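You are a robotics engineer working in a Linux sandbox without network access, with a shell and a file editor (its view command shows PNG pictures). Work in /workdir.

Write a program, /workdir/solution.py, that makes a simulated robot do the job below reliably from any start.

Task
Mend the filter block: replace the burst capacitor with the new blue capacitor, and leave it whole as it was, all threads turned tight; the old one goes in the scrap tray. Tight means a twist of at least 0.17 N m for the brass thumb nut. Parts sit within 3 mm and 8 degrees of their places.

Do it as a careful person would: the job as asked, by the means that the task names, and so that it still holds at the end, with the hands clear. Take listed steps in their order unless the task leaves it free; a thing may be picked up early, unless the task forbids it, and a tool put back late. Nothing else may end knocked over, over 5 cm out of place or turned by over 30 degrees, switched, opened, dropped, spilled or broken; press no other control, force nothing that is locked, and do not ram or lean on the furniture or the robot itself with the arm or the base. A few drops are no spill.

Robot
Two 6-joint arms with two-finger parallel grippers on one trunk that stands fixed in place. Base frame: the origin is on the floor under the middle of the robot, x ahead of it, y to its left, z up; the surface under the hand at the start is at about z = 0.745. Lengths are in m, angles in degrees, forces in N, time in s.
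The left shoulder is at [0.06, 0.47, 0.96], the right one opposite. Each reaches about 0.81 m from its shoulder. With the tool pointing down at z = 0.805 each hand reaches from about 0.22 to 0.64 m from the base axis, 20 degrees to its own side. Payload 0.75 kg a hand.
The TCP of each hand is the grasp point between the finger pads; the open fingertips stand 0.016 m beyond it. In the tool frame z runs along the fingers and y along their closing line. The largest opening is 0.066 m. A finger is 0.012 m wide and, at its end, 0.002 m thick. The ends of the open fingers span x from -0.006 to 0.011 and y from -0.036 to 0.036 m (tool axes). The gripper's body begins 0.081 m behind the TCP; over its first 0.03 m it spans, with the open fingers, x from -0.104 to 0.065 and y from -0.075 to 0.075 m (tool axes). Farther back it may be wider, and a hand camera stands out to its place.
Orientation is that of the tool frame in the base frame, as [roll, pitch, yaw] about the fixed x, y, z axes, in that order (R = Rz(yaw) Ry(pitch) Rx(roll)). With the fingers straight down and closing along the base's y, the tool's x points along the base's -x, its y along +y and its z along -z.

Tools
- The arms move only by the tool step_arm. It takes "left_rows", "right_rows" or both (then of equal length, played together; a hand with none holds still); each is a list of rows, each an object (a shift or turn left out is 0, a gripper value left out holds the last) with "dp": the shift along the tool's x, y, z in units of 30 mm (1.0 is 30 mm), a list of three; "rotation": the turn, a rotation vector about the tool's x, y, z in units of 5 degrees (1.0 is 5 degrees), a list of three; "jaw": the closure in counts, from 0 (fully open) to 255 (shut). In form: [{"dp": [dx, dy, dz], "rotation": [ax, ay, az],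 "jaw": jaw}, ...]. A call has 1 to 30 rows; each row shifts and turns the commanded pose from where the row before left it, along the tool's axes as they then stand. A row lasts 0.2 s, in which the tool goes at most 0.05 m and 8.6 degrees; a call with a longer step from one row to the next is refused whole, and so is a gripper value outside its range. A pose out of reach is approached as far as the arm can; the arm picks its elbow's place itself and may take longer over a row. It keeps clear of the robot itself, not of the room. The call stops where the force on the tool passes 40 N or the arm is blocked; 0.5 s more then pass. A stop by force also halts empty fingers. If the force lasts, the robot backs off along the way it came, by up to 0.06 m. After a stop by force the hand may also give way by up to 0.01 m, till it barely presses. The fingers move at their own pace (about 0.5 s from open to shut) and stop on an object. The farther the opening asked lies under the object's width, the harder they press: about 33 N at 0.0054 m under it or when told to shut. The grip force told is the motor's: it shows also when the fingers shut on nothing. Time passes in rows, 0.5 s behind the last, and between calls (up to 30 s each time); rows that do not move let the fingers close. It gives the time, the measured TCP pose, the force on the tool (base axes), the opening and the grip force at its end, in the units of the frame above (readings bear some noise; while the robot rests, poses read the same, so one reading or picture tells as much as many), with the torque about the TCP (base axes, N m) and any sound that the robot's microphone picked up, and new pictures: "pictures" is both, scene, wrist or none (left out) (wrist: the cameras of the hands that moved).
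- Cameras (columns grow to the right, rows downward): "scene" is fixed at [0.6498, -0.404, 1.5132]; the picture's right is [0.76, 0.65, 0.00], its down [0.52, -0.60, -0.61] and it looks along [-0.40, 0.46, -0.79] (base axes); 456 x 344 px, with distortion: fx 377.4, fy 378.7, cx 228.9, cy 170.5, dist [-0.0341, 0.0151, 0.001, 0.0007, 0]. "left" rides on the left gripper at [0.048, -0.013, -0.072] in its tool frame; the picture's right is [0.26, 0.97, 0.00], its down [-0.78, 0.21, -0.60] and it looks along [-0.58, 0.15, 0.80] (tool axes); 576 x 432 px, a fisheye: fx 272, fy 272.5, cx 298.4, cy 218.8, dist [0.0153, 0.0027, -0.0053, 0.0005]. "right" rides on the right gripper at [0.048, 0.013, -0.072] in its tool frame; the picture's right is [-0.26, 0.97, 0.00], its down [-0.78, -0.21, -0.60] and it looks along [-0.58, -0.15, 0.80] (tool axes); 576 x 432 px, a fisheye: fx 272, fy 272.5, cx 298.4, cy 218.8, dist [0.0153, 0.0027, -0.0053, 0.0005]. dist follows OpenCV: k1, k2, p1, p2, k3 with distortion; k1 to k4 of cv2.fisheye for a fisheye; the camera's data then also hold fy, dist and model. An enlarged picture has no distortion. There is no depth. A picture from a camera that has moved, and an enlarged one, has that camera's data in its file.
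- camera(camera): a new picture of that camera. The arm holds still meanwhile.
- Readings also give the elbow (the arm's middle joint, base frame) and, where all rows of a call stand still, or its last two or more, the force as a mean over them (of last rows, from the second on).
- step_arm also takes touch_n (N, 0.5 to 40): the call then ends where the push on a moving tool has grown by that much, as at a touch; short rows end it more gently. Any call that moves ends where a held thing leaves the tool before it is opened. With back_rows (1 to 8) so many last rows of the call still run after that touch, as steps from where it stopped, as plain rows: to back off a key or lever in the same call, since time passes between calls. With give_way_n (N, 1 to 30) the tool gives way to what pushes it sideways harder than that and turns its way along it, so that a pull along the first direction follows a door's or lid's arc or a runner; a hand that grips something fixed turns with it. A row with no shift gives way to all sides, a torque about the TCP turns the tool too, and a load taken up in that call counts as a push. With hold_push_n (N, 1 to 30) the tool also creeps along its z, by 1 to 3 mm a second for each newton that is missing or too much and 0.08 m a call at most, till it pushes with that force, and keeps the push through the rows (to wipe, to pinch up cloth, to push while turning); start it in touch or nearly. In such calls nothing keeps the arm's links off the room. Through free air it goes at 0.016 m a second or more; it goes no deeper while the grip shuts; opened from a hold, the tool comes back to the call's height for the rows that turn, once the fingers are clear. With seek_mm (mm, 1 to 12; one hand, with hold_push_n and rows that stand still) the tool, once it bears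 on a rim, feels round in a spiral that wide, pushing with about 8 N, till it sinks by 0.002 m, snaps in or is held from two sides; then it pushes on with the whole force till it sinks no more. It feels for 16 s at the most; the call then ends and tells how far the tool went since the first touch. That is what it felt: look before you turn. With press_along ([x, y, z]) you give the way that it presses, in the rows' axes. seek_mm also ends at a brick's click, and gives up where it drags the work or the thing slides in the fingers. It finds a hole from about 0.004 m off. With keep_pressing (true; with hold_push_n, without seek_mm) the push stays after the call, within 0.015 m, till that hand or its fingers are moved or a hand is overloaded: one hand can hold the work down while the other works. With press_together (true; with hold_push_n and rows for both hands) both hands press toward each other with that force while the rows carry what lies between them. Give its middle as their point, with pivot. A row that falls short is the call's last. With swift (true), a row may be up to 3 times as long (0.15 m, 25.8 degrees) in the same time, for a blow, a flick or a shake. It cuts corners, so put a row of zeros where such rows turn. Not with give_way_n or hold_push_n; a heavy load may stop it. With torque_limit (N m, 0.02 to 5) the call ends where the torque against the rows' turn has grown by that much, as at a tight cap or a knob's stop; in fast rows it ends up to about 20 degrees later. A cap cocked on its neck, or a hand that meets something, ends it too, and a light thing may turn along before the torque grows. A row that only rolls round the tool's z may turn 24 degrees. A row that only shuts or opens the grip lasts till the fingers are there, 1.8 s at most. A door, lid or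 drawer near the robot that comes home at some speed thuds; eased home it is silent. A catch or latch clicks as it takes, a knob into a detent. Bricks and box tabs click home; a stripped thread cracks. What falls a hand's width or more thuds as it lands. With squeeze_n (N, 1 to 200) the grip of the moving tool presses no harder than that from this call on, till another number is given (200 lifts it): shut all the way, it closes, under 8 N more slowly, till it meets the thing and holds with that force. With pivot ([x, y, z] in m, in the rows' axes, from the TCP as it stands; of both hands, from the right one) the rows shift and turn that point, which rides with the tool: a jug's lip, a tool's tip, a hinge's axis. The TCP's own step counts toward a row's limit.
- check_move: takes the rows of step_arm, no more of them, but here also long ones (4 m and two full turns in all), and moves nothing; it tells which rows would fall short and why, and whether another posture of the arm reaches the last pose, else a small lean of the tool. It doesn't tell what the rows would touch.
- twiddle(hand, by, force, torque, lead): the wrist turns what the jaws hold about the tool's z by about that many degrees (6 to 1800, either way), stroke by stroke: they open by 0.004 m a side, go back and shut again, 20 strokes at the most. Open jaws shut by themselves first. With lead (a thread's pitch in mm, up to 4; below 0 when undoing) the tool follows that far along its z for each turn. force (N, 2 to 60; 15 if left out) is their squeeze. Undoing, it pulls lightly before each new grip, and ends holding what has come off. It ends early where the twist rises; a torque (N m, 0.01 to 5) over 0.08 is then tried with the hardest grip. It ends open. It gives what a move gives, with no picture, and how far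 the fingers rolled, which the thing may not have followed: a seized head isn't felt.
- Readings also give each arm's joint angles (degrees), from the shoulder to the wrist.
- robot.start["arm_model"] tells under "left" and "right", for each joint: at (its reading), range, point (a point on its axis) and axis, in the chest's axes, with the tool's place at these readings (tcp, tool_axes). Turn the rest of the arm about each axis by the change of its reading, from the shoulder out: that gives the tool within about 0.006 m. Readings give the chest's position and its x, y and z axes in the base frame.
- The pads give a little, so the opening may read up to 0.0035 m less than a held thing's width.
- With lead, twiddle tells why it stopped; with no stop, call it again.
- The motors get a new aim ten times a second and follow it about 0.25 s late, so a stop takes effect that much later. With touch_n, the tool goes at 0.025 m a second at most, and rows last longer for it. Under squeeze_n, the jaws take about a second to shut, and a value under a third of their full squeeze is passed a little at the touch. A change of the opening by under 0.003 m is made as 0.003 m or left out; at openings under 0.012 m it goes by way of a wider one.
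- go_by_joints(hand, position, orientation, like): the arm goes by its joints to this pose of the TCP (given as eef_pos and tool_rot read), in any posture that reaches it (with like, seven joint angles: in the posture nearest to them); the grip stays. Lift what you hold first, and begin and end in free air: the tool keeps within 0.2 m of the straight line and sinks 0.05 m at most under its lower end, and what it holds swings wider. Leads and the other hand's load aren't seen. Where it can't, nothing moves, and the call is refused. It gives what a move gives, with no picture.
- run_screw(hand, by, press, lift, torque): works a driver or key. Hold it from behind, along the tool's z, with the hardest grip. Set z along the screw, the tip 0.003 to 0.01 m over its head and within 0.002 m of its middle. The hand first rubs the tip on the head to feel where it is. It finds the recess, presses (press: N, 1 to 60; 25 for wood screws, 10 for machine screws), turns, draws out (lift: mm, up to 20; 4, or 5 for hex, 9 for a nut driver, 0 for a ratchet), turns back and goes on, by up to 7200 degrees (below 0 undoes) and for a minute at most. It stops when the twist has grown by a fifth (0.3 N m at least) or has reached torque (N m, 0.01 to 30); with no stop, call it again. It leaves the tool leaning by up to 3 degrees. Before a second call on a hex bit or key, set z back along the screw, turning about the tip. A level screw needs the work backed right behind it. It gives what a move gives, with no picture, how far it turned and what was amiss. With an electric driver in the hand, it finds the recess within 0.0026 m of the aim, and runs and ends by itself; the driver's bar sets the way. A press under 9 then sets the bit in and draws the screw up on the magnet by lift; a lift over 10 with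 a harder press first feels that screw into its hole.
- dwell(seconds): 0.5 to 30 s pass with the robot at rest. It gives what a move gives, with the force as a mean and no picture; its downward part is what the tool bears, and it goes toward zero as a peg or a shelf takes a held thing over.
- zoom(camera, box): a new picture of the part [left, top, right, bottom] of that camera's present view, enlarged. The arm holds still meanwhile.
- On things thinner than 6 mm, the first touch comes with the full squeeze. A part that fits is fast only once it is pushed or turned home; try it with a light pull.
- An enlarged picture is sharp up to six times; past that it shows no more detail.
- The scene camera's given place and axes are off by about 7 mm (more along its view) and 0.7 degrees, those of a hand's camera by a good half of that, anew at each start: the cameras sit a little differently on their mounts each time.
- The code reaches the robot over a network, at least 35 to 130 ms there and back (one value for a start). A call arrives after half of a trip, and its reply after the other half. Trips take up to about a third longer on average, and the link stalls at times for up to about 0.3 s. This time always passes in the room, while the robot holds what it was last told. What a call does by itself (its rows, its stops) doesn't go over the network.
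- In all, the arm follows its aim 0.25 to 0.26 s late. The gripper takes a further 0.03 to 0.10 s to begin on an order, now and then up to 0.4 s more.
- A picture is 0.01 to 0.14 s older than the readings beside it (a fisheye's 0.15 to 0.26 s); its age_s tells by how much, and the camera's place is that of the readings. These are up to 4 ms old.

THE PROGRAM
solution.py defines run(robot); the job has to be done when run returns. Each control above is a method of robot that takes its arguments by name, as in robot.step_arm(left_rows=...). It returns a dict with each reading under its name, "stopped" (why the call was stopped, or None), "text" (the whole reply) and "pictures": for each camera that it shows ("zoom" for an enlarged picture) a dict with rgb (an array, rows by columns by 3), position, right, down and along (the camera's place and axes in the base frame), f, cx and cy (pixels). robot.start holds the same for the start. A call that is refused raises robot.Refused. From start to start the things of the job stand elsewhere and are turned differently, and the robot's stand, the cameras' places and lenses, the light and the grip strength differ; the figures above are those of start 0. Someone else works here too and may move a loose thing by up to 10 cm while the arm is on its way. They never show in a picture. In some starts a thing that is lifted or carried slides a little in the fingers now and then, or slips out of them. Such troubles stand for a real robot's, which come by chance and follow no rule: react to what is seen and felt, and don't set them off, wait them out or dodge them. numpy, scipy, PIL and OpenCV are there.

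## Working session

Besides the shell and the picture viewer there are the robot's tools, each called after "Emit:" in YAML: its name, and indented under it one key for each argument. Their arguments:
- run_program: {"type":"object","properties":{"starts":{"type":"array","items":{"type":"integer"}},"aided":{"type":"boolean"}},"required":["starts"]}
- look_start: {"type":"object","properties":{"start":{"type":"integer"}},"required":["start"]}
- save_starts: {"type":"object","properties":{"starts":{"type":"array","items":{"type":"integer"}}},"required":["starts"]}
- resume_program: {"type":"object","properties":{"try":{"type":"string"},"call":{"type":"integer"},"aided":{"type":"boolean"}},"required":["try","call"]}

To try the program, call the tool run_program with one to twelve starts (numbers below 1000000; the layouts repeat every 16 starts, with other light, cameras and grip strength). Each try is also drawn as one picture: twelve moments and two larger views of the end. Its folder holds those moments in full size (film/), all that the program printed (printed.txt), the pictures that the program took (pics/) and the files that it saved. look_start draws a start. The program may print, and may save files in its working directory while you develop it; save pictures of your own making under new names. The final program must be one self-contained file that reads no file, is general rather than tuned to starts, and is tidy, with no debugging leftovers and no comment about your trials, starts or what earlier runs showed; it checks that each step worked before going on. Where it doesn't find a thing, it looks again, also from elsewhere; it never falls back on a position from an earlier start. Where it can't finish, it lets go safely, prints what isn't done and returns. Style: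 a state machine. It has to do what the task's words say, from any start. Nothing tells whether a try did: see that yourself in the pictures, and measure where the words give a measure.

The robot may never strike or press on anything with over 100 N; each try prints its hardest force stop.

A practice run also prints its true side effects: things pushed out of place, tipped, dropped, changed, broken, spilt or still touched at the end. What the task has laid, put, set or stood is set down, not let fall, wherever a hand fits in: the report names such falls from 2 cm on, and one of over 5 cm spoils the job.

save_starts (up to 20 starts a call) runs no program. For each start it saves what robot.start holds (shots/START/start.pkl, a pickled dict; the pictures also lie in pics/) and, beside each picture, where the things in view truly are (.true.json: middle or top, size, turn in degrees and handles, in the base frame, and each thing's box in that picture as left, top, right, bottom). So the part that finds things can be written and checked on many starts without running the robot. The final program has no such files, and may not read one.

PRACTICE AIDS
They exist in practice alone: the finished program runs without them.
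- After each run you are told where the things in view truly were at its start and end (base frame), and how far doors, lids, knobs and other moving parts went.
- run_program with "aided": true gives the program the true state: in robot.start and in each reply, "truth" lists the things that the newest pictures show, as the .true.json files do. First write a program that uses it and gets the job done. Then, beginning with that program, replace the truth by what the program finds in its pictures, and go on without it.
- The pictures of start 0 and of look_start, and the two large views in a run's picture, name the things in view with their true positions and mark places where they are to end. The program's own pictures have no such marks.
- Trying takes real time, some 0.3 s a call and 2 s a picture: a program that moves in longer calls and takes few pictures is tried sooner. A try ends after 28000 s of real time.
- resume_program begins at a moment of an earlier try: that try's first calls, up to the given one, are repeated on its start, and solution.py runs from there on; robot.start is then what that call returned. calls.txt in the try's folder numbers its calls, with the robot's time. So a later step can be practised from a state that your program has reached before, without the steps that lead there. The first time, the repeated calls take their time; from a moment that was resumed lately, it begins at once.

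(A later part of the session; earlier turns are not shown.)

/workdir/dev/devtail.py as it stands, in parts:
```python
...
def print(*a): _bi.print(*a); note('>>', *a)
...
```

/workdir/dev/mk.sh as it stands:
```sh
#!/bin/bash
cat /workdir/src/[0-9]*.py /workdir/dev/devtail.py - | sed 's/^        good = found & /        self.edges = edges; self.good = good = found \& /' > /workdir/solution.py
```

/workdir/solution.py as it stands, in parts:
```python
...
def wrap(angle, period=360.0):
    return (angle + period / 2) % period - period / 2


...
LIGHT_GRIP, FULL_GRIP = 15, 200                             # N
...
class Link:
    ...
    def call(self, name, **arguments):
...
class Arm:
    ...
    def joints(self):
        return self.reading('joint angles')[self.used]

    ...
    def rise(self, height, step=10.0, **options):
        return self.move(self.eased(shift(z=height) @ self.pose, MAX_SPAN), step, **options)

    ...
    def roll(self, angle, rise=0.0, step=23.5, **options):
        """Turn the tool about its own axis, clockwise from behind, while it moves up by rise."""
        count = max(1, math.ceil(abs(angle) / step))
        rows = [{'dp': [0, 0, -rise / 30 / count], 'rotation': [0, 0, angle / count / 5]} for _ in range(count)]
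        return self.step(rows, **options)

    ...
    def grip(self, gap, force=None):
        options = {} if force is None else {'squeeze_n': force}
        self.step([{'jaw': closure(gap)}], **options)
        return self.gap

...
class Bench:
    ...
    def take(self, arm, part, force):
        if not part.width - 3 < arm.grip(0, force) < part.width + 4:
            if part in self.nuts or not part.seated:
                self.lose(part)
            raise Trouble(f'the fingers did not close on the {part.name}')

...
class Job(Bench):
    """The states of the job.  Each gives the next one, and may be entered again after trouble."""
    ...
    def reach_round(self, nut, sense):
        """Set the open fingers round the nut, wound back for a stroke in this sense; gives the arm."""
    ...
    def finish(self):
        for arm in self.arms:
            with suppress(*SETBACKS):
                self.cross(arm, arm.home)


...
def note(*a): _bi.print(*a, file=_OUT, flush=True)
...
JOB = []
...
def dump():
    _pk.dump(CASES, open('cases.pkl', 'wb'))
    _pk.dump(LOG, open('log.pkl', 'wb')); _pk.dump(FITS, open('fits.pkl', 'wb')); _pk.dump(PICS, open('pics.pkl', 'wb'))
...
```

Emit:
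run_program:
  starts: [409,416,417,310,18,21,27,29,31,93]
  aided: true

```text
start 409: the program ran to its end; ended at 793 s after 471 calls; force stops 0; side effects: none; picture: runs/058_start409/film.png
truly, at the start (base frame, m): grey filter cover middle [0.425, 0.18, 0.8], turned -90.0 degrees; blue capacitor middle [0.344, 0.121, 0.768], turned -176.0 degrees; brass thumb nut middle [0.425, 0.244, 0.823], turned -90.0 degrees; brass thumb nut middle [0.425, 0.116, 0.823], turned -90.0 degrees; scrap tray top [0.448, -0.045, 0.761], turned -90.0 degrees; scrap tray middle [0.448, -0.045, 0.769], turned -90.0 degrees; filter block middle [0.453, 0.18, 0.793], turned -90.0 degrees; filter board middle [0.438, 0.18, 0.761], turned -90.0 degrees; speaker plug middle [0.578, -0.02, 0.752], turned -177.0 degrees; dummy load middle [0.658, 0.06, 0.781], turned -90.0 degrees; speaker lead middle [0.624, -0.165, 0.748]; spare preamp valve middle [0.635, 0.395, 0.798], turned -90.0 degrees; spare rectifier valve middle [0.63, 0.51, 0.815], turned -90.0 degrees; amplifier cord middle [0.711, -0.178, 0.768]
truly, at the end (base frame, m): grey filter cover middle [0.424, 0.181, 0.8], turned -90.0 degrees; brass thumb nut middle [0.425, 0.244, 0.823], turned 152.0 degrees; brass thumb nut middle [0.424, 0.116, 0.823], turned 137.0 degrees; burst capacitor middle [0.422, -0.033, 0.772], turned -150.0 degrees; scrap tray top [0.448, -0.045, 0.761], turned -90.0 degrees; filter block middle [0.452, 0.18, 0.793], turned -90.0 degrees; filter board middle [0.438, 0.18, 0.761], turned -90.0 degrees; blackened fuse middle [0.587, 0.365, 0.779], turned -90.0 degrees; glass fuse middle [0.587, 0.41, 0.779], turned -90.0 degrees; valve rack middle [0.615, 0.45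, 0.756], turned -90.0 degrees; rectifier retainer middle [0.673, -0.488, 0.857], turned to -0.0 degrees (shut 0.0, open 14.0); fuse cap middle [0.644, -0.6, 0.896], turned -91.0 degrees; scrap tray middle [0.448, -0.045, 0.769], turned -90.0 degrees; left power valve retainer middle [0.672, -0.554, 0.857], turned to -0.0 degrees (shut 0.0, open 14.0); rectifier valve middle [0.687, -0.497, 0.833], turned -91.0 degrees
truly, parts that move: test button slides from 0 (shut) to 2 (open) mm: -0 at the start, -0 to -0 on the way, -0 at the end; valve type knob turns from -50 (shut) to 100 (open) degrees: -0 at the start, -0 to -0 on the way, -0 at the end; bench outlet switch turns from -12 (shut) to 12 (open) degrees: -12 at the start, -12 to -12 on the way, -12 at the end; rectifier retainer turns from 0 (shut) to 14 (open) degrees: -0 at the start, -0 to -0 on the way, -0 at the end; left power valve retainer turns from 0 (shut) to 14 (open) degrees: -0 at the start, -0 to -0 on the way, -0 at the end

start 416: the program ran to its end; ended at 980 s after 587 calls; force stops 0; side effects: none; picture: runs/058_start416/film.png
truly, at the start (base frame, m): grey filter cover middle [0.375, 0.03, 0.8], turned -90.0 degrees; blue capacitor middle [0.472, 0.245, 0.768], turned 171.0 degrees; brass thumb nut middle [0.375, 0.094, 0.823], turned -90.0 degrees; brass thumb nut middle [0.375, -0.034, 0.823], turned -90.0 degrees; scrap tray top [0.398, -0.195, 0.761], turned -90.0 degrees; filter block middle [0.403, 0.03, 0.793], turned -90.0 degrees; scrap tray middle [0.398, -0.195, 0.769], turned -90.0 degrees; filter board middle [0.388, 0.03, 0.761], turned -90.0 degrees; speaker plug middle [0.528, -0.17, 0.752], turned -177.0 degrees; dummy load middle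 [0.607, -0.09, 0.781], turned -90.0 degrees; spare preamp valve middle [0.585, 0.245, 0.798], turned -90.0 degrees; spare rectifier valve middle [0.58, 0.36, 0.815], turned -90.0 degrees; valve rack middle [0.565, 0.3, 0.756], turned -90.0 degrees; speaker lead middle [0.574, -0.315, 0.748]; amplifier plug middle [0.705, 0.022, 0.793], turned -90.0 degrees; spare power valve middle [0.58, 0.42, 0.817], turned -90.0 degrees
truly, at the end (base frame, m): grey filter cover middle [0.375, 0.029, 0.8], turned -90.0 degrees; brass thumb nut middle [0.375, 0.093, 0.823], turned 121.0 degrees; brass thumb nut middle [0.374, -0.035, 0.823], turned 96.0 degrees; burst capacitor middle [0.417, -0.207, 0.772], turned -60.0 degrees; scrap tray top [0.398, -0.195, 0.761], turned -90.0 degrees; scrap tray middle [0.398, -0.195, 0.769], turned -90.0 degrees; spare power valve middle [0.58, 0.42, 0.817], turned -90.0 degrees; spare rectifier valve middle [0.58, 0.36, 0.815], turned -90.0 degrees; glass fuse middle [0.537, 0.26, 0.779], turned -90.0 degrees; blackened fuse middle [0.537, 0.215, 0.779], turned -90.0 degrees; valve rack middle [0.565, 0.3, 0.756], turned -90.0 degrees; speaker lead middle [0.574, -0.315, 0.748]; spare preamp valve middle [0.585, 0.245, 0.798], turned -90.0 degrees; speaker plug middle [0.528, -0.17, 0.752], turned -177.0 degrees; glass beaker middle [0.63, 0.505, 0.8], turned -90.0 degrees; amplifier cord middle [0.661, -0.328, 0.768]
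truly, parts that move: test button slides from 0 (shut) to 2 (open) mm: -0 at the start, -0 to -0 on the way, -0 at the end; valve type knob turns from -50 (shut) to 100 (open) degrees: -0 at the start, -0 to -0 on the way, -0 at the end; bench outlet switch turns from -12 (shut) to 12 (open) degrees: -12 at the start, -12 to -12 on the way, -12 at the end; valve tester switch turns from -12 (shut) to 12 (open) degrees: -12 at the start, -12 to -12 on the way, -12 at the end
put_aside: the left hand was stopped: stopped in row 4 (left hand): the held thing left the tool; the commanded pose is now the measured one
seat_nut: the left hand was stopped: stopped in row 5 (left hand): the held thing left the tool; the commanded pose is now the measured one
seat_nut: the left nut is not in the fingers
seat_nut: the left hand was stopped: stopped in row 4 (left hand): the held thing left the tool; the commanded pose is now the measured one

start 417: the program ran to its end; ended at 867 s after 535 calls; force stops 0; side effects: none; picture: runs/058_start417/film.png
truly, at the start (base frame, m): grey filter cover middle [0.475, 0.13, 0.8], turned -90.0 degrees; blue capacitor middle [0.514, 0.366, 0.768], turned -54.0 degrees; brass thumb nut middle [0.475, 0.194, 0.823], turned -90.0 degrees; brass thumb nut middle [0.475, 0.066, 0.823], turned -90.0 degrees; scrap tray top [0.498, -0.095, 0.761], turned -90.0 degrees; filter block middle [0.503, 0.13, 0.793], turned -90.0 degrees; filter board middle [0.488, 0.13, 0.761], turned -90.0 degrees; scrap tray middle [0.498, -0.095, 0.769], turned -90.0 degrees; blackened fuse middle [0.637, 0.315, 0.779], turned -90.0 degrees; spare preamp valve middle [0.685, 0.345, 0.798], turned -90.0 degrees
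truly, at the end (base frame, m): grey filter cover middle [0.474, 0.128, 0.8], turned -90.0 degrees; brass thumb nut middle [0.475, 0.193, 0.823], turned 106.0 degrees; brass thumb nut middle [0.474, 0.065, 0.823], turned 153.0 degrees; burst capacitor middle [0.479, -0.082, 0.772], turned -149.0 degrees; scrap tray top [0.498, -0.096, 0.761], turned -90.0 degrees; filter block middle [0.502, 0.129, 0.793], turned -90.0 degrees; filter board middle [0.488, 0.129, 0.761], turned -90.0 degrees; glass fuse middle [0.637, 0.36, 0.779], turned -90.0 degrees; blackened fuse middle [0.637, 0.315, 0.779], turned -90.0 degrees; scrap tray middle [0.498, -0.096, 0.769], turned -90.0 degrees; spare rectifier valve middle [0.68, 0.46, 0.815], turned -90.0 degrees; valve rack middle [0.665, 0.4, 0.756], turned -90.0 degrees; spare preamp valve middle [0.685, 0.345, 0.798], turned -90.0 degrees; spare power valve middle [0.68, 0.52, 0.817], turned -90.0 degrees
truly, parts that move: test button slides from 0 (shut) to 2 (open) mm: -0 at the start, -0 to -0 on the way, -0 at the end; valve type knob turns from -50 (shut) to 100 (open) degrees: -0 at the start, -0 to -0 on the way, -0 at the end; bench outlet switch turns from -12 (shut) to 12 (open) degrees: -12 at the start, -12 to -12 on the way, -12 at the end; valve tester switch turns from -12 (shut) to 12 (open) degrees: -12 at the start, -12 to -12 on the way, -12 at the end
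put_aside: the left nut is not in the fingers
seat_nut: the left hand was stopped: stopped in row 4 (left hand): the held thing left the tool; the commanded pose is now the measured one

start 310: the program ran to its end; ended at 869 s after 540 calls; force stops 0; side effects: none; picture: runs/058_start310/film.png
truly, at the start (base frame, m): grey filter cover middle [0.425, 0.03, 0.8], turned -90.0 degrees; blue capacitor middle [0.35, 0.137, 0.768], turned -171.0 degrees; brass thumb nut middle [0.425, 0.094, 0.823], turned -90.0 degrees; brass thumb nut middle [0.425, -0.034, 0.823], turned -90.0 degrees; scrap tray top [0.448, -0.195, 0.761], turned -90.0 degrees; scrap tray middle [0.448, -0.195, 0.769], turned -90.0 degrees; filter block middle [0.453, 0.03, 0.793], turned -90.0 degrees; filter board middle [0.438, 0.03, 0.761], turned -90.0 degrees; speaker plug middle [0.578, -0.17, 0.752], turned -177.0 degrees; dummy load middle [0.657, -0.09, 0.781], turned -90.0 degrees; spare preamp valve middle [0.635, 0.245, 0.798], turned -90.0 degrees; speaker lead middle [0.624, -0.315, 0.748]; spare rectifier valve middle [0.63, 0.36, 0.815], turned -90.0 degrees
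truly, at the end (base frame, m): grey filter cover middle [0.423, 0.029, 0.8], turned -91.0 degrees; brass thumb nut middle [0.424, 0.094, 0.823], turned 126.0 degrees; brass thumb nut middle [0.424, -0.034, 0.823], turned 151.0 degrees; burst capacitor middle [0.466, -0.209, 0.772], turned 120.0 degrees; scrap tray top [0.447, -0.195, 0.761], turned -90.0 degrees; scrap tray middle [0.447, -0.195, 0.769], turned -90.0 degrees; spare rectifier valve middle [0.63, 0.36, 0.815], turned -90.0 degrees; blackened fuse middle [0.587, 0.215, 0.779], turned -90.0 degrees; valve rack middle [0.615, 0.3, 0.756], turned -90.0 degrees; spare preamp valve middle [0.635, 0.245, 0.798], turned -90.0 degrees; speaker lead middle [0.624, -0.315, 0.748]; speaker plug middle [0.578, -0.17, 0.752], turned -177.0 degrees; filter block middle [0.452, 0.03, 0.793], turned -90.0 degrees; filter board middle [0.437, 0.03, 0.761], turned -90.0 degrees; glass beaker middle [0.68, 0.505, 0.8], turned -90.0 degrees
truly, parts that move: test button slides from 0 (shut) to 2 (open) mm: -0 at the start, -0 to -0 on the way, -0 at the end; valve type knob turns from -50 (shut) to 100 (open) degrees: -0 at the start, -0 to -0 on the way, -0 at the end; bench outlet switch turns from -12 (shut) to 12 (open) degrees: -12 at the start, -12 to -12 on the way, -12 at the end

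start 18: the program ran to its end; ended at 868 s after 542 calls; force stops 0; side effects: none; picture: runs/058_start18/film.png
truly, at the start (base frame, m): grey filter cover middle [0.375, 0.03, 0.8], turned -90.0 degrees; blue capacitor middle [0.387, 0.226, 0.768], turned -55.0 degrees; brass thumb nut middle [0.375, 0.094, 0.823], turned -90.0 degrees; brass thumb nut middle [0.375, -0.034, 0.823], turned -90.0 degrees; scrap tray top [0.398, -0.195, 0.761], turned -90.0 degrees; filter block middle [0.403, 0.03, 0.793], turned -90.0 degrees; scrap tray middle [0.398, -0.195, 0.769], turned -90.0 degrees; filter board middle [0.388, 0.03, 0.761], turned -90.0 degrees; speaker plug middle [0.528, -0.17, 0.752], turned -177.0 degrees; dummy load middle [0.607, -0.09, 0.781], turned -90.0 degrees; spare preamp valve middle [0.585, 0.245, 0.798], turned -90.0 degrees; spare rectifier valve middle [0.58, 0.36, 0.815], turned -90.0 degrees; amplifier plug middle [0.705, 0.022, 0.793], turned -90.0 degrees; speaker lead middle [0.574, -0.315, 0.748]; valve rack middle [0.565, 0.3, 0.756], turned -90.0 degrees
truly, at the end (base frame, m): grey filter cover middle [0.374, 0.028, 0.8], turned -90.0 degrees; brass thumb nut middle [0.374, 0.093, 0.823], turned 125.0 degrees; brass thumb nut middle [0.374, -0.035, 0.823], turned 153.0 degrees; burst capacitor middle [0.42, -0.209, 0.772], turned -60.0 degrees; scrap tray top [0.398, -0.196, 0.761], turned -90.0 degrees; scrap tray middle [0.398, -0.196, 0.769], turned -90.0 degrees; spare rectifier valve middle [0.58, 0.36, 0.815], turned -90.0 degrees; glass fuse middle [0.537, 0.26, 0.779], turned -90.0 degrees; spare power valve middle [0.58, 0.42, 0.817], turned -90.0 degrees; blackened fuse middle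 [0.537, 0.215, 0.779], turned -90.0 degrees; valve rack middle [0.565, 0.3, 0.756], turned -90.0 degrees; spare preamp valve middle [0.585, 0.245, 0.798], turned -90.0 degrees; speaker lead middle [0.574, -0.315, 0.748]; speaker plug middle [0.528, -0.17, 0.752], turned -177.0 degrees; filter block middle [0.402, 0.029, 0.793], turned -90.0 degrees; glass beaker middle [0.63, 0.505, 0.8], turned -90.0 degrees
truly, parts that move: test button slides from 0 (shut) to 2 (open) mm: -0 at the start, -0 to -0 on the way, -0 at the end; valve type knob turns from -50 (shut) to 100 (open) degrees: -0 at the start, -0 to -0 on the way, -0 at the end; bench outlet switch turns from -12 (shut) to 12 (open) degrees: -12 at the start, -12 to -12 on the way, -12 at the end; valve tester switch turns from -12 (shut) to 12 (open) degrees: -12 at the start, -12 to -12 on the way, -12 at the end
seat_nut: the left nut is not in the fingers

start 21: the program ran to its end; ended at 761 s after 471 calls; force stops 0; side effects: none; picture: runs/058_start21/film.png
truly, at the start (base frame, m): grey filter cover middle [0.375, 0.13, 0.8], turned -90.0 degrees; blue capacitor middle [0.339, 0.267, 0.768], turned 44.0 degrees; brass thumb nut middle [0.375, 0.194, 0.823], turned -90.0 degrees; brass thumb nut middle [0.375, 0.066, 0.823], turned -90.0 degrees; scrap tray top [0.398, -0.095, 0.761], turned -90.0 degrees; scrap tray middle [0.398, -0.095, 0.769], turned -90.0 degrees; filter block middle [0.403, 0.13, 0.793], turned -90.0 degrees; filter board middle [0.388, 0.13, 0.761], turned -90.0 degrees; speaker plug middle [0.528, -0.07, 0.752], turned -177.0 degrees; dummy load middle [0.608, 0.01, 0.781], turned -90.0 degrees; speaker lead middle [0.574, -0.215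, 0.748]; spare preamp valve middle [0.585, 0.345, 0.798], turned -90.0 degrees; spare rectifier valve middle [0.58, 0.46, 0.815], turned -90.0 degrees; valve rack middle [0.565, 0.4, 0.756], turned -90.0 degrees; spare power valve middle [0.58, 0.52, 0.817], turned -90.0 degrees; amplifier plug middle [0.705, 0.122, 0.793], turned -90.0 degrees
truly, at the end (base frame, m): grey filter cover middle [0.374, 0.13, 0.8], turned -90.0 degrees; brass thumb nut middle [0.375, 0.195, 0.823], turned 158.0 degrees; brass thumb nut middle [0.374, 0.067, 0.823], turned 123.0 degrees; burst capacitor middle [0.371, -0.081, 0.772], turned -150.0 degrees; scrap tray top [0.398, -0.095, 0.761], turned -90.0 degrees; glass fuse middle [0.537, 0.36, 0.779], turned -90.0 degrees; blackened fuse middle [0.537, 0.315, 0.779], turned -90.0 degrees; filter block middle [0.402, 0.13, 0.793], turned -90.0 degrees; spare rectifier valve middle [0.58, 0.46, 0.815], turned -90.0 degrees; filter board middle [0.388, 0.13, 0.761], turned -90.0 degrees; spare preamp valve middle [0.585, 0.345, 0.798], turned -90.0 degrees; valve rack middle [0.565, 0.4, 0.756], turned -90.0 degrees; spare power valve middle [0.58, 0.52, 0.817], turned -90.0 degrees; scrap tray middle [0.398, -0.095, 0.769], turned -90.0 degrees; rectifier retainer middle [0.623, -0.537, 0.857], turned to -0.0 degrees (shut 0.0, open 14.0); fuse cap middle [0.594, -0.65, 0.896], turned -91.0 degrees
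truly, parts that move: test button slides from 0 (shut) to 2 (open) mm: -0 at the start, -0 to -0 on the way, -0 at the end; valve type knob turns from -50 (shut) to 100 (open) degrees: -0 at the start, -0 to -0 on the way, -0 at the end; bench outlet switch turns from -12 (shut) to 12 (open) degrees: -12 at the start, -12 to -12 on the way, -12 at the end; amplifier power switch turns from -18 (shut) to 18 (open) degrees: -18 at the start, -18 to -18 on the way, -18 at the end; rectifier retainer turns from 0 (shut) to 14 (open) degrees: -0 at the start, -0 to -0 on the way, -0 at the end

start 27: the program ran to its end; ended at 928 s after 578 calls; force stops 0; side effects: none; picture: runs/058_start27/film.png
truly, at the start (base frame, m): grey filter cover middle [0.375, 0.08, 0.8], turned -90.0 degrees; blue capacitor middle [0.294, 0.128, 0.768], turned 177.0 degrees; brass thumb nut middle [0.375, 0.144, 0.823], turned -90.0 degrees; brass thumb nut middle [0.375, 0.016, 0.823], turned -90.0 degrees; scrap tray top [0.398, -0.145, 0.761], turned -90.0 degrees; scrap tray middle [0.398, -0.145, 0.769], turned -90.0 degrees; filter block middle [0.403, 0.08, 0.793], turned -90.0 degrees; filter board middle [0.388, 0.08, 0.761], turned -90.0 degrees; speaker plug middle [0.528, -0.12, 0.752], turned -177.0 degrees; spare preamp valve middle [0.585, 0.295, 0.798], turned -90.0 degrees; dummy load middle [0.608, -0.04, 0.781], turned -90.0 degrees; speaker lead middle [0.574, -0.265, 0.748]; spare rectifier valve middle [0.58, 0.41, 0.815], turned -90.0 degrees; valve rack middle [0.565, 0.35, 0.756], turned -90.0 degrees; test button middle [0.717, 0.255, 0.822], slid to -0.0 (shut 0.0, open 0.002); amplifier cord middle [0.661, -0.278, 0.768]
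truly, at the end (base frame, m): grey filter cover middle [0.374, 0.078, 0.8], turned -90.0 degrees; brass thumb nut middle [0.374, 0.143, 0.823], turned 148.0 degrees; brass thumb nut middle [0.374, 0.015, 0.823], turned 151.0 degrees; burst capacitor middle [0.368, -0.135, 0.772], turned 150.0 degrees; scrap tray top [0.397, -0.145, 0.761], turned -90.0 degrees; glass fuse middle [0.537, 0.31, 0.779], turned -90.0 degrees; spare rectifier valve middle [0.58, 0.41, 0.815], turned -90.0 degrees; blackened fuse middle [0.537, 0.265, 0.779], turned -90.0 degrees; scrap tray middle [0.397, -0.145, 0.769], turned -90.0 degrees; spare power valve middle [0.58, 0.47, 0.817], turned -90.0 degrees; valve rack middle [0.565, 0.35, 0.756], turned -90.0 degrees; spare preamp valve middle [0.585, 0.295, 0.798], turned -90.0 degrees; filter block middle [0.402, 0.079, 0.793], turned -90.0 degrees; speaker lead middle [0.574, -0.265, 0.748]; filter board middle [0.387, 0.08, 0.761], turned -90.0 degrees; rectifier retainer middle [0.623, -0.587, 0.857], turned to -0.0 degrees (shut 0.0, open 14.0)
truly, parts that move: test button slides from 0 (shut) to 2 (open) mm: -0 at the start, -0 to -0 on the way, -0 at the end; bench outlet switch turns from -12 (shut) to 12 (open) degrees: -12 at the start, -12 to -12 on the way, -12 at the end; valve type knob turns from -50 (shut) to 100 (open) degrees: -0 at the start, -0 to -0 on the way, -0 at the end; valve tester switch turns from -12 (shut) to 12 (open) degrees: -12 at the start, -12 to -12 on the way, -12 at the end; rectifier retainer turns from 0 (shut) to 14 (open) degrees: -0 at the start, -0 to -0 on the way, -0 at the end
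put_aside: the left hand was stopped: stopped in row 6 (left hand): the held thing left the tool; the commanded pose is now the measured one
seat_nut: the left hand was stopped: stopped in row 5 (left hand): the held thing left the tool; the commanded pose is now the measured one
seat_nut: the left hand was stopped: stopped in row 4 (left hand): the held thing left the tool; the commanded pose is now the measured one

start 29: the program ran to its end; ended at 953 s after 596 calls; force stops 0; side effects: none; picture: runs/058_start29/film.png
truly, at the start (base frame, m): grey filter cover middle [0.425, 0.03, 0.8], turned -90.0 degrees; blue capacitor middle [0.347, 0.036, 0.768], turned -103.0 degrees; brass thumb nut middle [0.425, 0.094, 0.823], turned -90.0 degrees; brass thumb nut middle [0.425, -0.034, 0.823], turned -90.0 degrees; scrap tray top [0.448, -0.195, 0.761], turned -90.0 degrees; filter block middle [0.453, 0.03, 0.793], turned -90.0 degrees; filter board middle [0.438, 0.03, 0.761], turned -90.0 degrees; scrap tray middle [0.448, -0.195, 0.769], turned -90.0 degrees; spare preamp valve middle [0.635, 0.245, 0.798], turned -90.0 degrees; valve rack middle [0.615, 0.3, 0.756], turned -90.0 degrees; speaker plug middle [0.578, -0.17, 0.752], turned -177.0 degrees; spare rectifier valve middle [0.63, 0.36, 0.815], turned -90.0 degrees; spare power valve middle [0.63, 0.42, 0.817], turned -90.0 degrees; dummy load middle [0.657, -0.09, 0.781], turned -90.0 degrees; test button middle [0.767, 0.205, 0.822], slid to -0.0 (shut 0.0, open 0.002); bench outlet switch middle [0.759, 0.1, 0.784], turned to -12.0 degrees (shut -12.0, open 12.0)
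truly, at the end (base frame, m): grey filter cover middle [0.425, 0.028, 0.8], turned -90.0 degrees; brass thumb nut middle [0.425, 0.093, 0.823], turned 122.0 degrees; brass thumb nut middle [0.424, -0.035, 0.823], turned 156.0 degrees; burst capacitor middle [0.467, -0.211, 0.772], turned 120.0 degrees; scrap tray top [0.448, -0.196, 0.761], turned -90.0 degrees; scrap tray middle [0.448, -0.196, 0.769], turned -90.0 degrees; spare rectifier valve middle [0.63, 0.36, 0.815], turned -90.0 degrees; spare power valve middle [0.63, 0.42, 0.817], turned -90.0 degrees; blackened fuse middle [0.587, 0.215, 0.779], turned -90.0 degrees; valve rack middle [0.615, 0.3, 0.756], turned -90.0 degrees; speaker lead middle [0.624, -0.315, 0.748]; spare preamp valve middle [0.635, 0.245, 0.798], turned -90.0 degrees; speaker plug middle [0.578, -0.17, 0.752], turned -177.0 degrees; filter block middle [0.452, 0.029, 0.793], turned -90.0 degrees; filter board middle [0.438, 0.029, 0.761], turned -90.0 degrees; glass beaker middle [0.68, 0.505, 0.8], turned -90.0 degrees
truly, parts that move: test button slides from 0 (shut) to 2 (open) mm: -0 at the start, -0 to -0 on the way, -0 at the end; bench outlet switch turns from -12 (shut) to 12 (open) degrees: -12 at the start, -12 to -12 on the way, -12 at the end; valve type knob turns from -50 (shut) to 100 (open) degrees: -0 at the start, -0 to -0 on the way, -0 at the end

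start 31: the program ran to its end; ended at 782 s after 469 calls; force stops 0; side effects: none; picture: runs/058_start31/film.png
truly, at the start (base frame, m): grey filter cover middle [0.325, 0.03, 0.8], turned -90.0 degrees; blue capacitor middle [0.399, 0.248, 0.768], turned -138.0 degrees; brass thumb nut middle [0.325, 0.094, 0.823], turned -90.0 degrees; brass thumb nut middle [0.325, -0.034, 0.823], turned -90.0 degrees; scrap tray top [0.348, -0.195, 0.761], turned -90.0 degrees; filter block middle [0.353, 0.03, 0.793], turned -90.0 degrees; scrap tray middle [0.348, -0.195, 0.769], turned -90.0 degrees; filter board middle [0.338, 0.03, 0.761], turned -90.0 degrees; speaker plug middle [0.478, -0.17, 0.752], turned -177.0 degrees; dummy load middle [0.557, -0.09, 0.781], turned -90.0 degrees; spare preamp valve middle [0.535, 0.245, 0.798], turned -90.0 degrees; spare rectifier valve middle [0.53, 0.36, 0.815], turned -90.0 degrees; valve rack middle [0.515, 0.3, 0.756], turned -90.0 degrees; amplifier plug middle [0.655, 0.022, 0.793], turned -90.0 degrees; speaker lead middle [0.524, -0.315, 0.748]; test button middle [0.667, 0.205, 0.822], slid to -0.0 (shut 0.0, open 0.002)
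truly, at the end (base frame, m): grey filter cover middle [0.323, 0.029, 0.8], turned -90.0 degrees; brass thumb nut middle [0.324, 0.093, 0.823], turned 166.0 degrees; brass thumb nut middle [0.324, -0.035, 0.823], turned 149.0 degrees; burst capacitor middle [0.322, -0.181, 0.772], turned -30.0 degrees; scrap tray top [0.348, -0.195, 0.761], turned -90.0 degrees; scrap tray middle [0.348, -0.195, 0.769], turned -90.0 degrees; speaker lead middle [0.524, -0.315, 0.748]; valve rack middle [0.515, 0.3, 0.756], turned -90.0 degrees; spare preamp valve middle [0.535, 0.245, 0.798], turned -90.0 degrees; speaker plug middle [0.478, -0.17, 0.752], turned -177.0 degrees; amplifier cord middle [0.611, -0.328, 0.768]; filter block middle [0.352, 0.029, 0.793], turned -90.0 degrees; insulated screwdriver middle [0.678, -0.485, 0.755], turned 103.0 degrees; filter board middle [0.338, 0.03, 0.761], turned -90.0 degrees; left power valve retainer middle [0.572, -0.704, 0.857], turned to -0.0 degrees (shut 0.0, open 14.0); fuse cap middle [0.544, -0.75, 0.896], turned -91.0 degrees
truly, parts that move: test button slides from 0 (shut) to 2 (open) mm: -0 at the start, -0 to -0 on the way, -0 at the end; valve type knob turns from -50 (shut) to 100 (open) degrees: -0 at the start, -0 to -0 on the way, -0 at the end; valve tester switch turns from -12 (shut) to 12 (open) degrees: -12 at the start, -12 to -12 on the way, -12 at the end; bench outlet switch turns from -12 (shut) to 12 (open) degrees: -12 at the start, -12 to -12 on the way, -12 at the end; rectifier retainer turns from 0 (shut) to 14 (open) degrees: -0 at the start, -0 to -0 on the way, -0 at the end; left power valve retainer turns from 0 (shut) to 14 (open) degrees: -0 at the start, -0 to -0 on the way, -0 at the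 end

start 93: the program ran to its end; ended at 914 s after 576 calls; force stops 0; side effects: none; picture: runs/058_start93/film.png
truly, at the start (base frame, m): grey filter cover middle [0.425, 0.03, 0.8], turned -90.0 degrees; blue capacitor middle [0.347, 0.036, 0.768], turned -103.0 degrees; brass thumb nut middle [0.425, 0.094, 0.823], turned -90.0 degrees; brass thumb nut middle [0.425, -0.034, 0.823], turned -90.0 degrees; scrap tray top [0.448, -0.195, 0.761], turned -90.0 degrees; filter block middle [0.453, 0.03, 0.793], turned -90.0 degrees; filter board middle [0.438, 0.03, 0.761], turned -90.0 degrees; spare preamp valve middle [0.635, 0.245, 0.798], turned -90.0 degrees; valve rack middle [0.615, 0.3, 0.756], turned -90.0 degrees; spare rectifier valve middle [0.63, 0.36, 0.815], turned -90.0 degrees; scrap tray middle [0.448, -0.195, 0.769], turned -90.0 degrees; dummy load middle [0.658, -0.09, 0.781], turned -90.0 degrees; test button middle [0.767, 0.205, 0.822], slid to -0.0 (shut 0.0, open 0.002); bench outlet switch middle [0.759, 0.1, 0.784], turned to -12.0 degrees (shut -12.0, open 12.0); amplifier plug middle [0.755, 0.022, 0.793], turned -90.0 degrees; valve type knob middle [0.761, 0.32, 0.829], turned to -0.0 degrees (shut -50.0, open 100.0)
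truly, at the end (base frame, m): grey filter cover middle [0.425, 0.028, 0.8], turned -90.0 degrees; brass thumb nut middle [0.424, 0.093, 0.823], turned 123.0 degrees; brass thumb nut middle [0.424, -0.035, 0.823], turned 116.0 degrees; burst capacitor middle [0.467, -0.21, 0.772], turned 120.0 degrees; scrap tray top [0.448, -0.195, 0.761], turned -90.0 degrees; scrap tray middle [0.448, -0.195, 0.769], turned -90.0 degrees; blackened fuse middle [0.587, 0.215, 0.779], turned -90.0 degrees; speaker lead middle [0.624, -0.315, 0.748]; valve rack middle [0.615, 0.3, 0.756], turned -90.0 degrees; speaker plug middle [0.578, -0.17, 0.752], turned -177.0 degrees; spare preamp valve middle [0.635, 0.245, 0.798], turned -90.0 degrees; filter block middle [0.452, 0.029, 0.793], turned -90.0 degrees
truly, parts that move: test button slides from 0 (shut) to 2 (open) mm: -0 at the start, -0 to -0 on the way, -0 at the end; bench outlet switch turns from -12 (shut) to 12 (open) degrees: -12 at the start, -12 to -12 on the way, -12 at the end; valve type knob turns from -50 (shut) to 100 (open) degrees: -0 at the start, -0 to -0 on the way, -0 at the end; valve tester switch turns from -12 (shut) to 12 (open) degrees: -12 at the start, -12 to -12 on the way, -12 at the end
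```

```bash
cd /workdir; python3 - <<'EOF'
import glob
for d in sorted(glob.glob('/workdir/runs/058_start*')):
    for l in open(d+'/trace.txt'):
        if l.startswith('PROBE'):
            r=eval(l[l.index('['):])
            y0=r[0][2]
            print(d[-4:], l.split()[1][0], ' '.join(f"{int(round(-100*t))}:{'?' if y is None or y0 is None else int((y0-y+180)%360-180)}" for j,t,y in r), '| j', round(r[1][0]-r[-1][0]))
EOF
```

```text
rt18 r 3:0 1:0 -23:0 -25:1 -28:1 -24:2 -23:2 -18:3 | j -8
rt18 l 2:0 2:0 -5:0 -14:0 -16:0 -19:1 -18:1 -25:2 -23:3 | j 10
rt21 r 3:0 15:-1 -4:-1 -11:-1 -17:-1 -20:-1 -21:0 -26:1 -25:2 -26:3 | j 11
rt21 l 5:0 2:0 -16:1 -18:2 -19:2 -18:3 | j 6
rt27 r -3:0 -3:0 -10:0 -9:0 4:0 0:0 1:0 -2:0 -1:0 -5:0 -8:0 -14:0 -16:0 -19:0 -17:1 -19:1 -22:2 -26:2 -27:3 | j 25
rt27 l -2:0 -7:0 -18:0 -20:2 -23:2 -23:3 | j 5
rt29 r 2:0 1:0 -17:0 -19:1 -17:1 -19:2 -20:2 -18:2 -18:3 | j -10
rt29 l 1:0 6:0 3:-1 -1:-1 1:-1 0:-1 -9:-1 -6:-1 -12:-1 -16:-1 -17:0 -19:0 -19:0 -20:1 -19:1 -23:2 -23:2 -22:3 | j 23
rt31 r 2:0 -1:0 -32:0 -31:1 -34:2 -36:3 | j -5
rt31 l -3:0 -9:0 -23:1 -25:2 -28:3 | j 4
t310 r 3:0 1:0 -25:0 -26:1 -25:1 -23:2 -22:2 -23:3 | j -9
t310 l 3:0 6:0 -1:0 4:0 -5:0 -11:0 -14:0 -21:0 -16:1 -22:2 -25:3 | j 12
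t409 r 0:0 3:0 -16:0 -17:0 -19:0 -20:1 -21:1 -24:2 -24:2 -20:3 | j 11
t409 l -2:0 -11:0 -25:1 -30:1 -28:3 | j 4
t416 r -2:0 7:-1 -5:-1 -15:-1 -18:0 -20:0 -22:1 -26:3 | j -8
t416 l -1:0 -1:0 0:0 -1:-1 -1:-1 -2:-1 -18:-1 -21:-1 -27:0 -25:1 -26:2 -29:3 | j 14
t417 r 4:0 -8:0 -24:0 -23:1 -23:1 -21:2 -18:2 -18:2 -18:3 | j 10
t417 l 3:0 2:0 -23:0 -27:0 -24:1 -26:2 -32:2 -26:3 | j 8
rt93 r 1:0 3:0 -17:0 -15:1 -17:1 -15:1 -14:1 -12:1 -9:2 -10:2 -5:2 | j -13
rt93 l -3:0 -1:0 -5:0 -2:0 9:0 2:-1 0:-1 -5:-1 -13:-1 -19:-1 -20:0 -23:0 -18:1 -25:2 -27:3 | j 19
```

```bash
cd /workdir && cat > dev/probe.py <<'EOF'

def probe(J, nut):
    def yaw(arm):
        o = J.link.call('camera', camera=arm.name)
        at = J.link.origin @ nut.home
        n = [x for x in o.get('truth', []) if 'nut' in x['name'] and abs(1000 * x['centre'][1] - at[1, 3]) < 20]
        return n[0]['yaw'] if n else None
    def state(arm):
        tw = [arm.twist]
        J.link.call('dwell', seconds=0.5); tw.append(arm.twist)
        y = yaw(arm)
        return (round(float(arm.joints[5]), 1), round(float(np.mean(tw)), 2), y)
    arm = J.reach_round(nut, 1)
    y0 = yaw(arm)
    if y0 is None: return note('NOPROBE', nut.name)
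    arm.roll(150)
    J.take(arm, nut, FULL_GRIP)
    for k in range(8):
        arm.roll(-15, 0, 5)
        y = yaw(arm)
        if y is not None and wrap(y - y0) > 26: break
    rows = [state(arm)]
    for k in range(24):
        y = rows[-1][2]
        step = 2.0 if y is None else max(2.0, wrap(y - y0) - 24)
        arm.roll(step, 0, 5)
        rows.append(state(arm))
        if rows[-1][2] is not None and wrap(y0 - rows[-1][2]) >= 2: break
    note('PROBE', nut.name, y0, rows)
    arm.grip(nut.opening); arm.rise(30)
_run0 = run
def run(robot):
    try:
        JOB[:] = [Job(robot)]; J = JOB[0]; J.run()
        for nut in J.nuts[::-1]:
            if nut.tight and J.new.seated: probe(J, nut)
        J.finish()
    except Exception:
        note(_tb.format_exc())
    finally:
        dump()
EOF
dev/mk.sh < dev/probe.py && python3 -c "import ast;ast.parse(open('/workdir/solution.py').read())"
```

```text
(no output)
```

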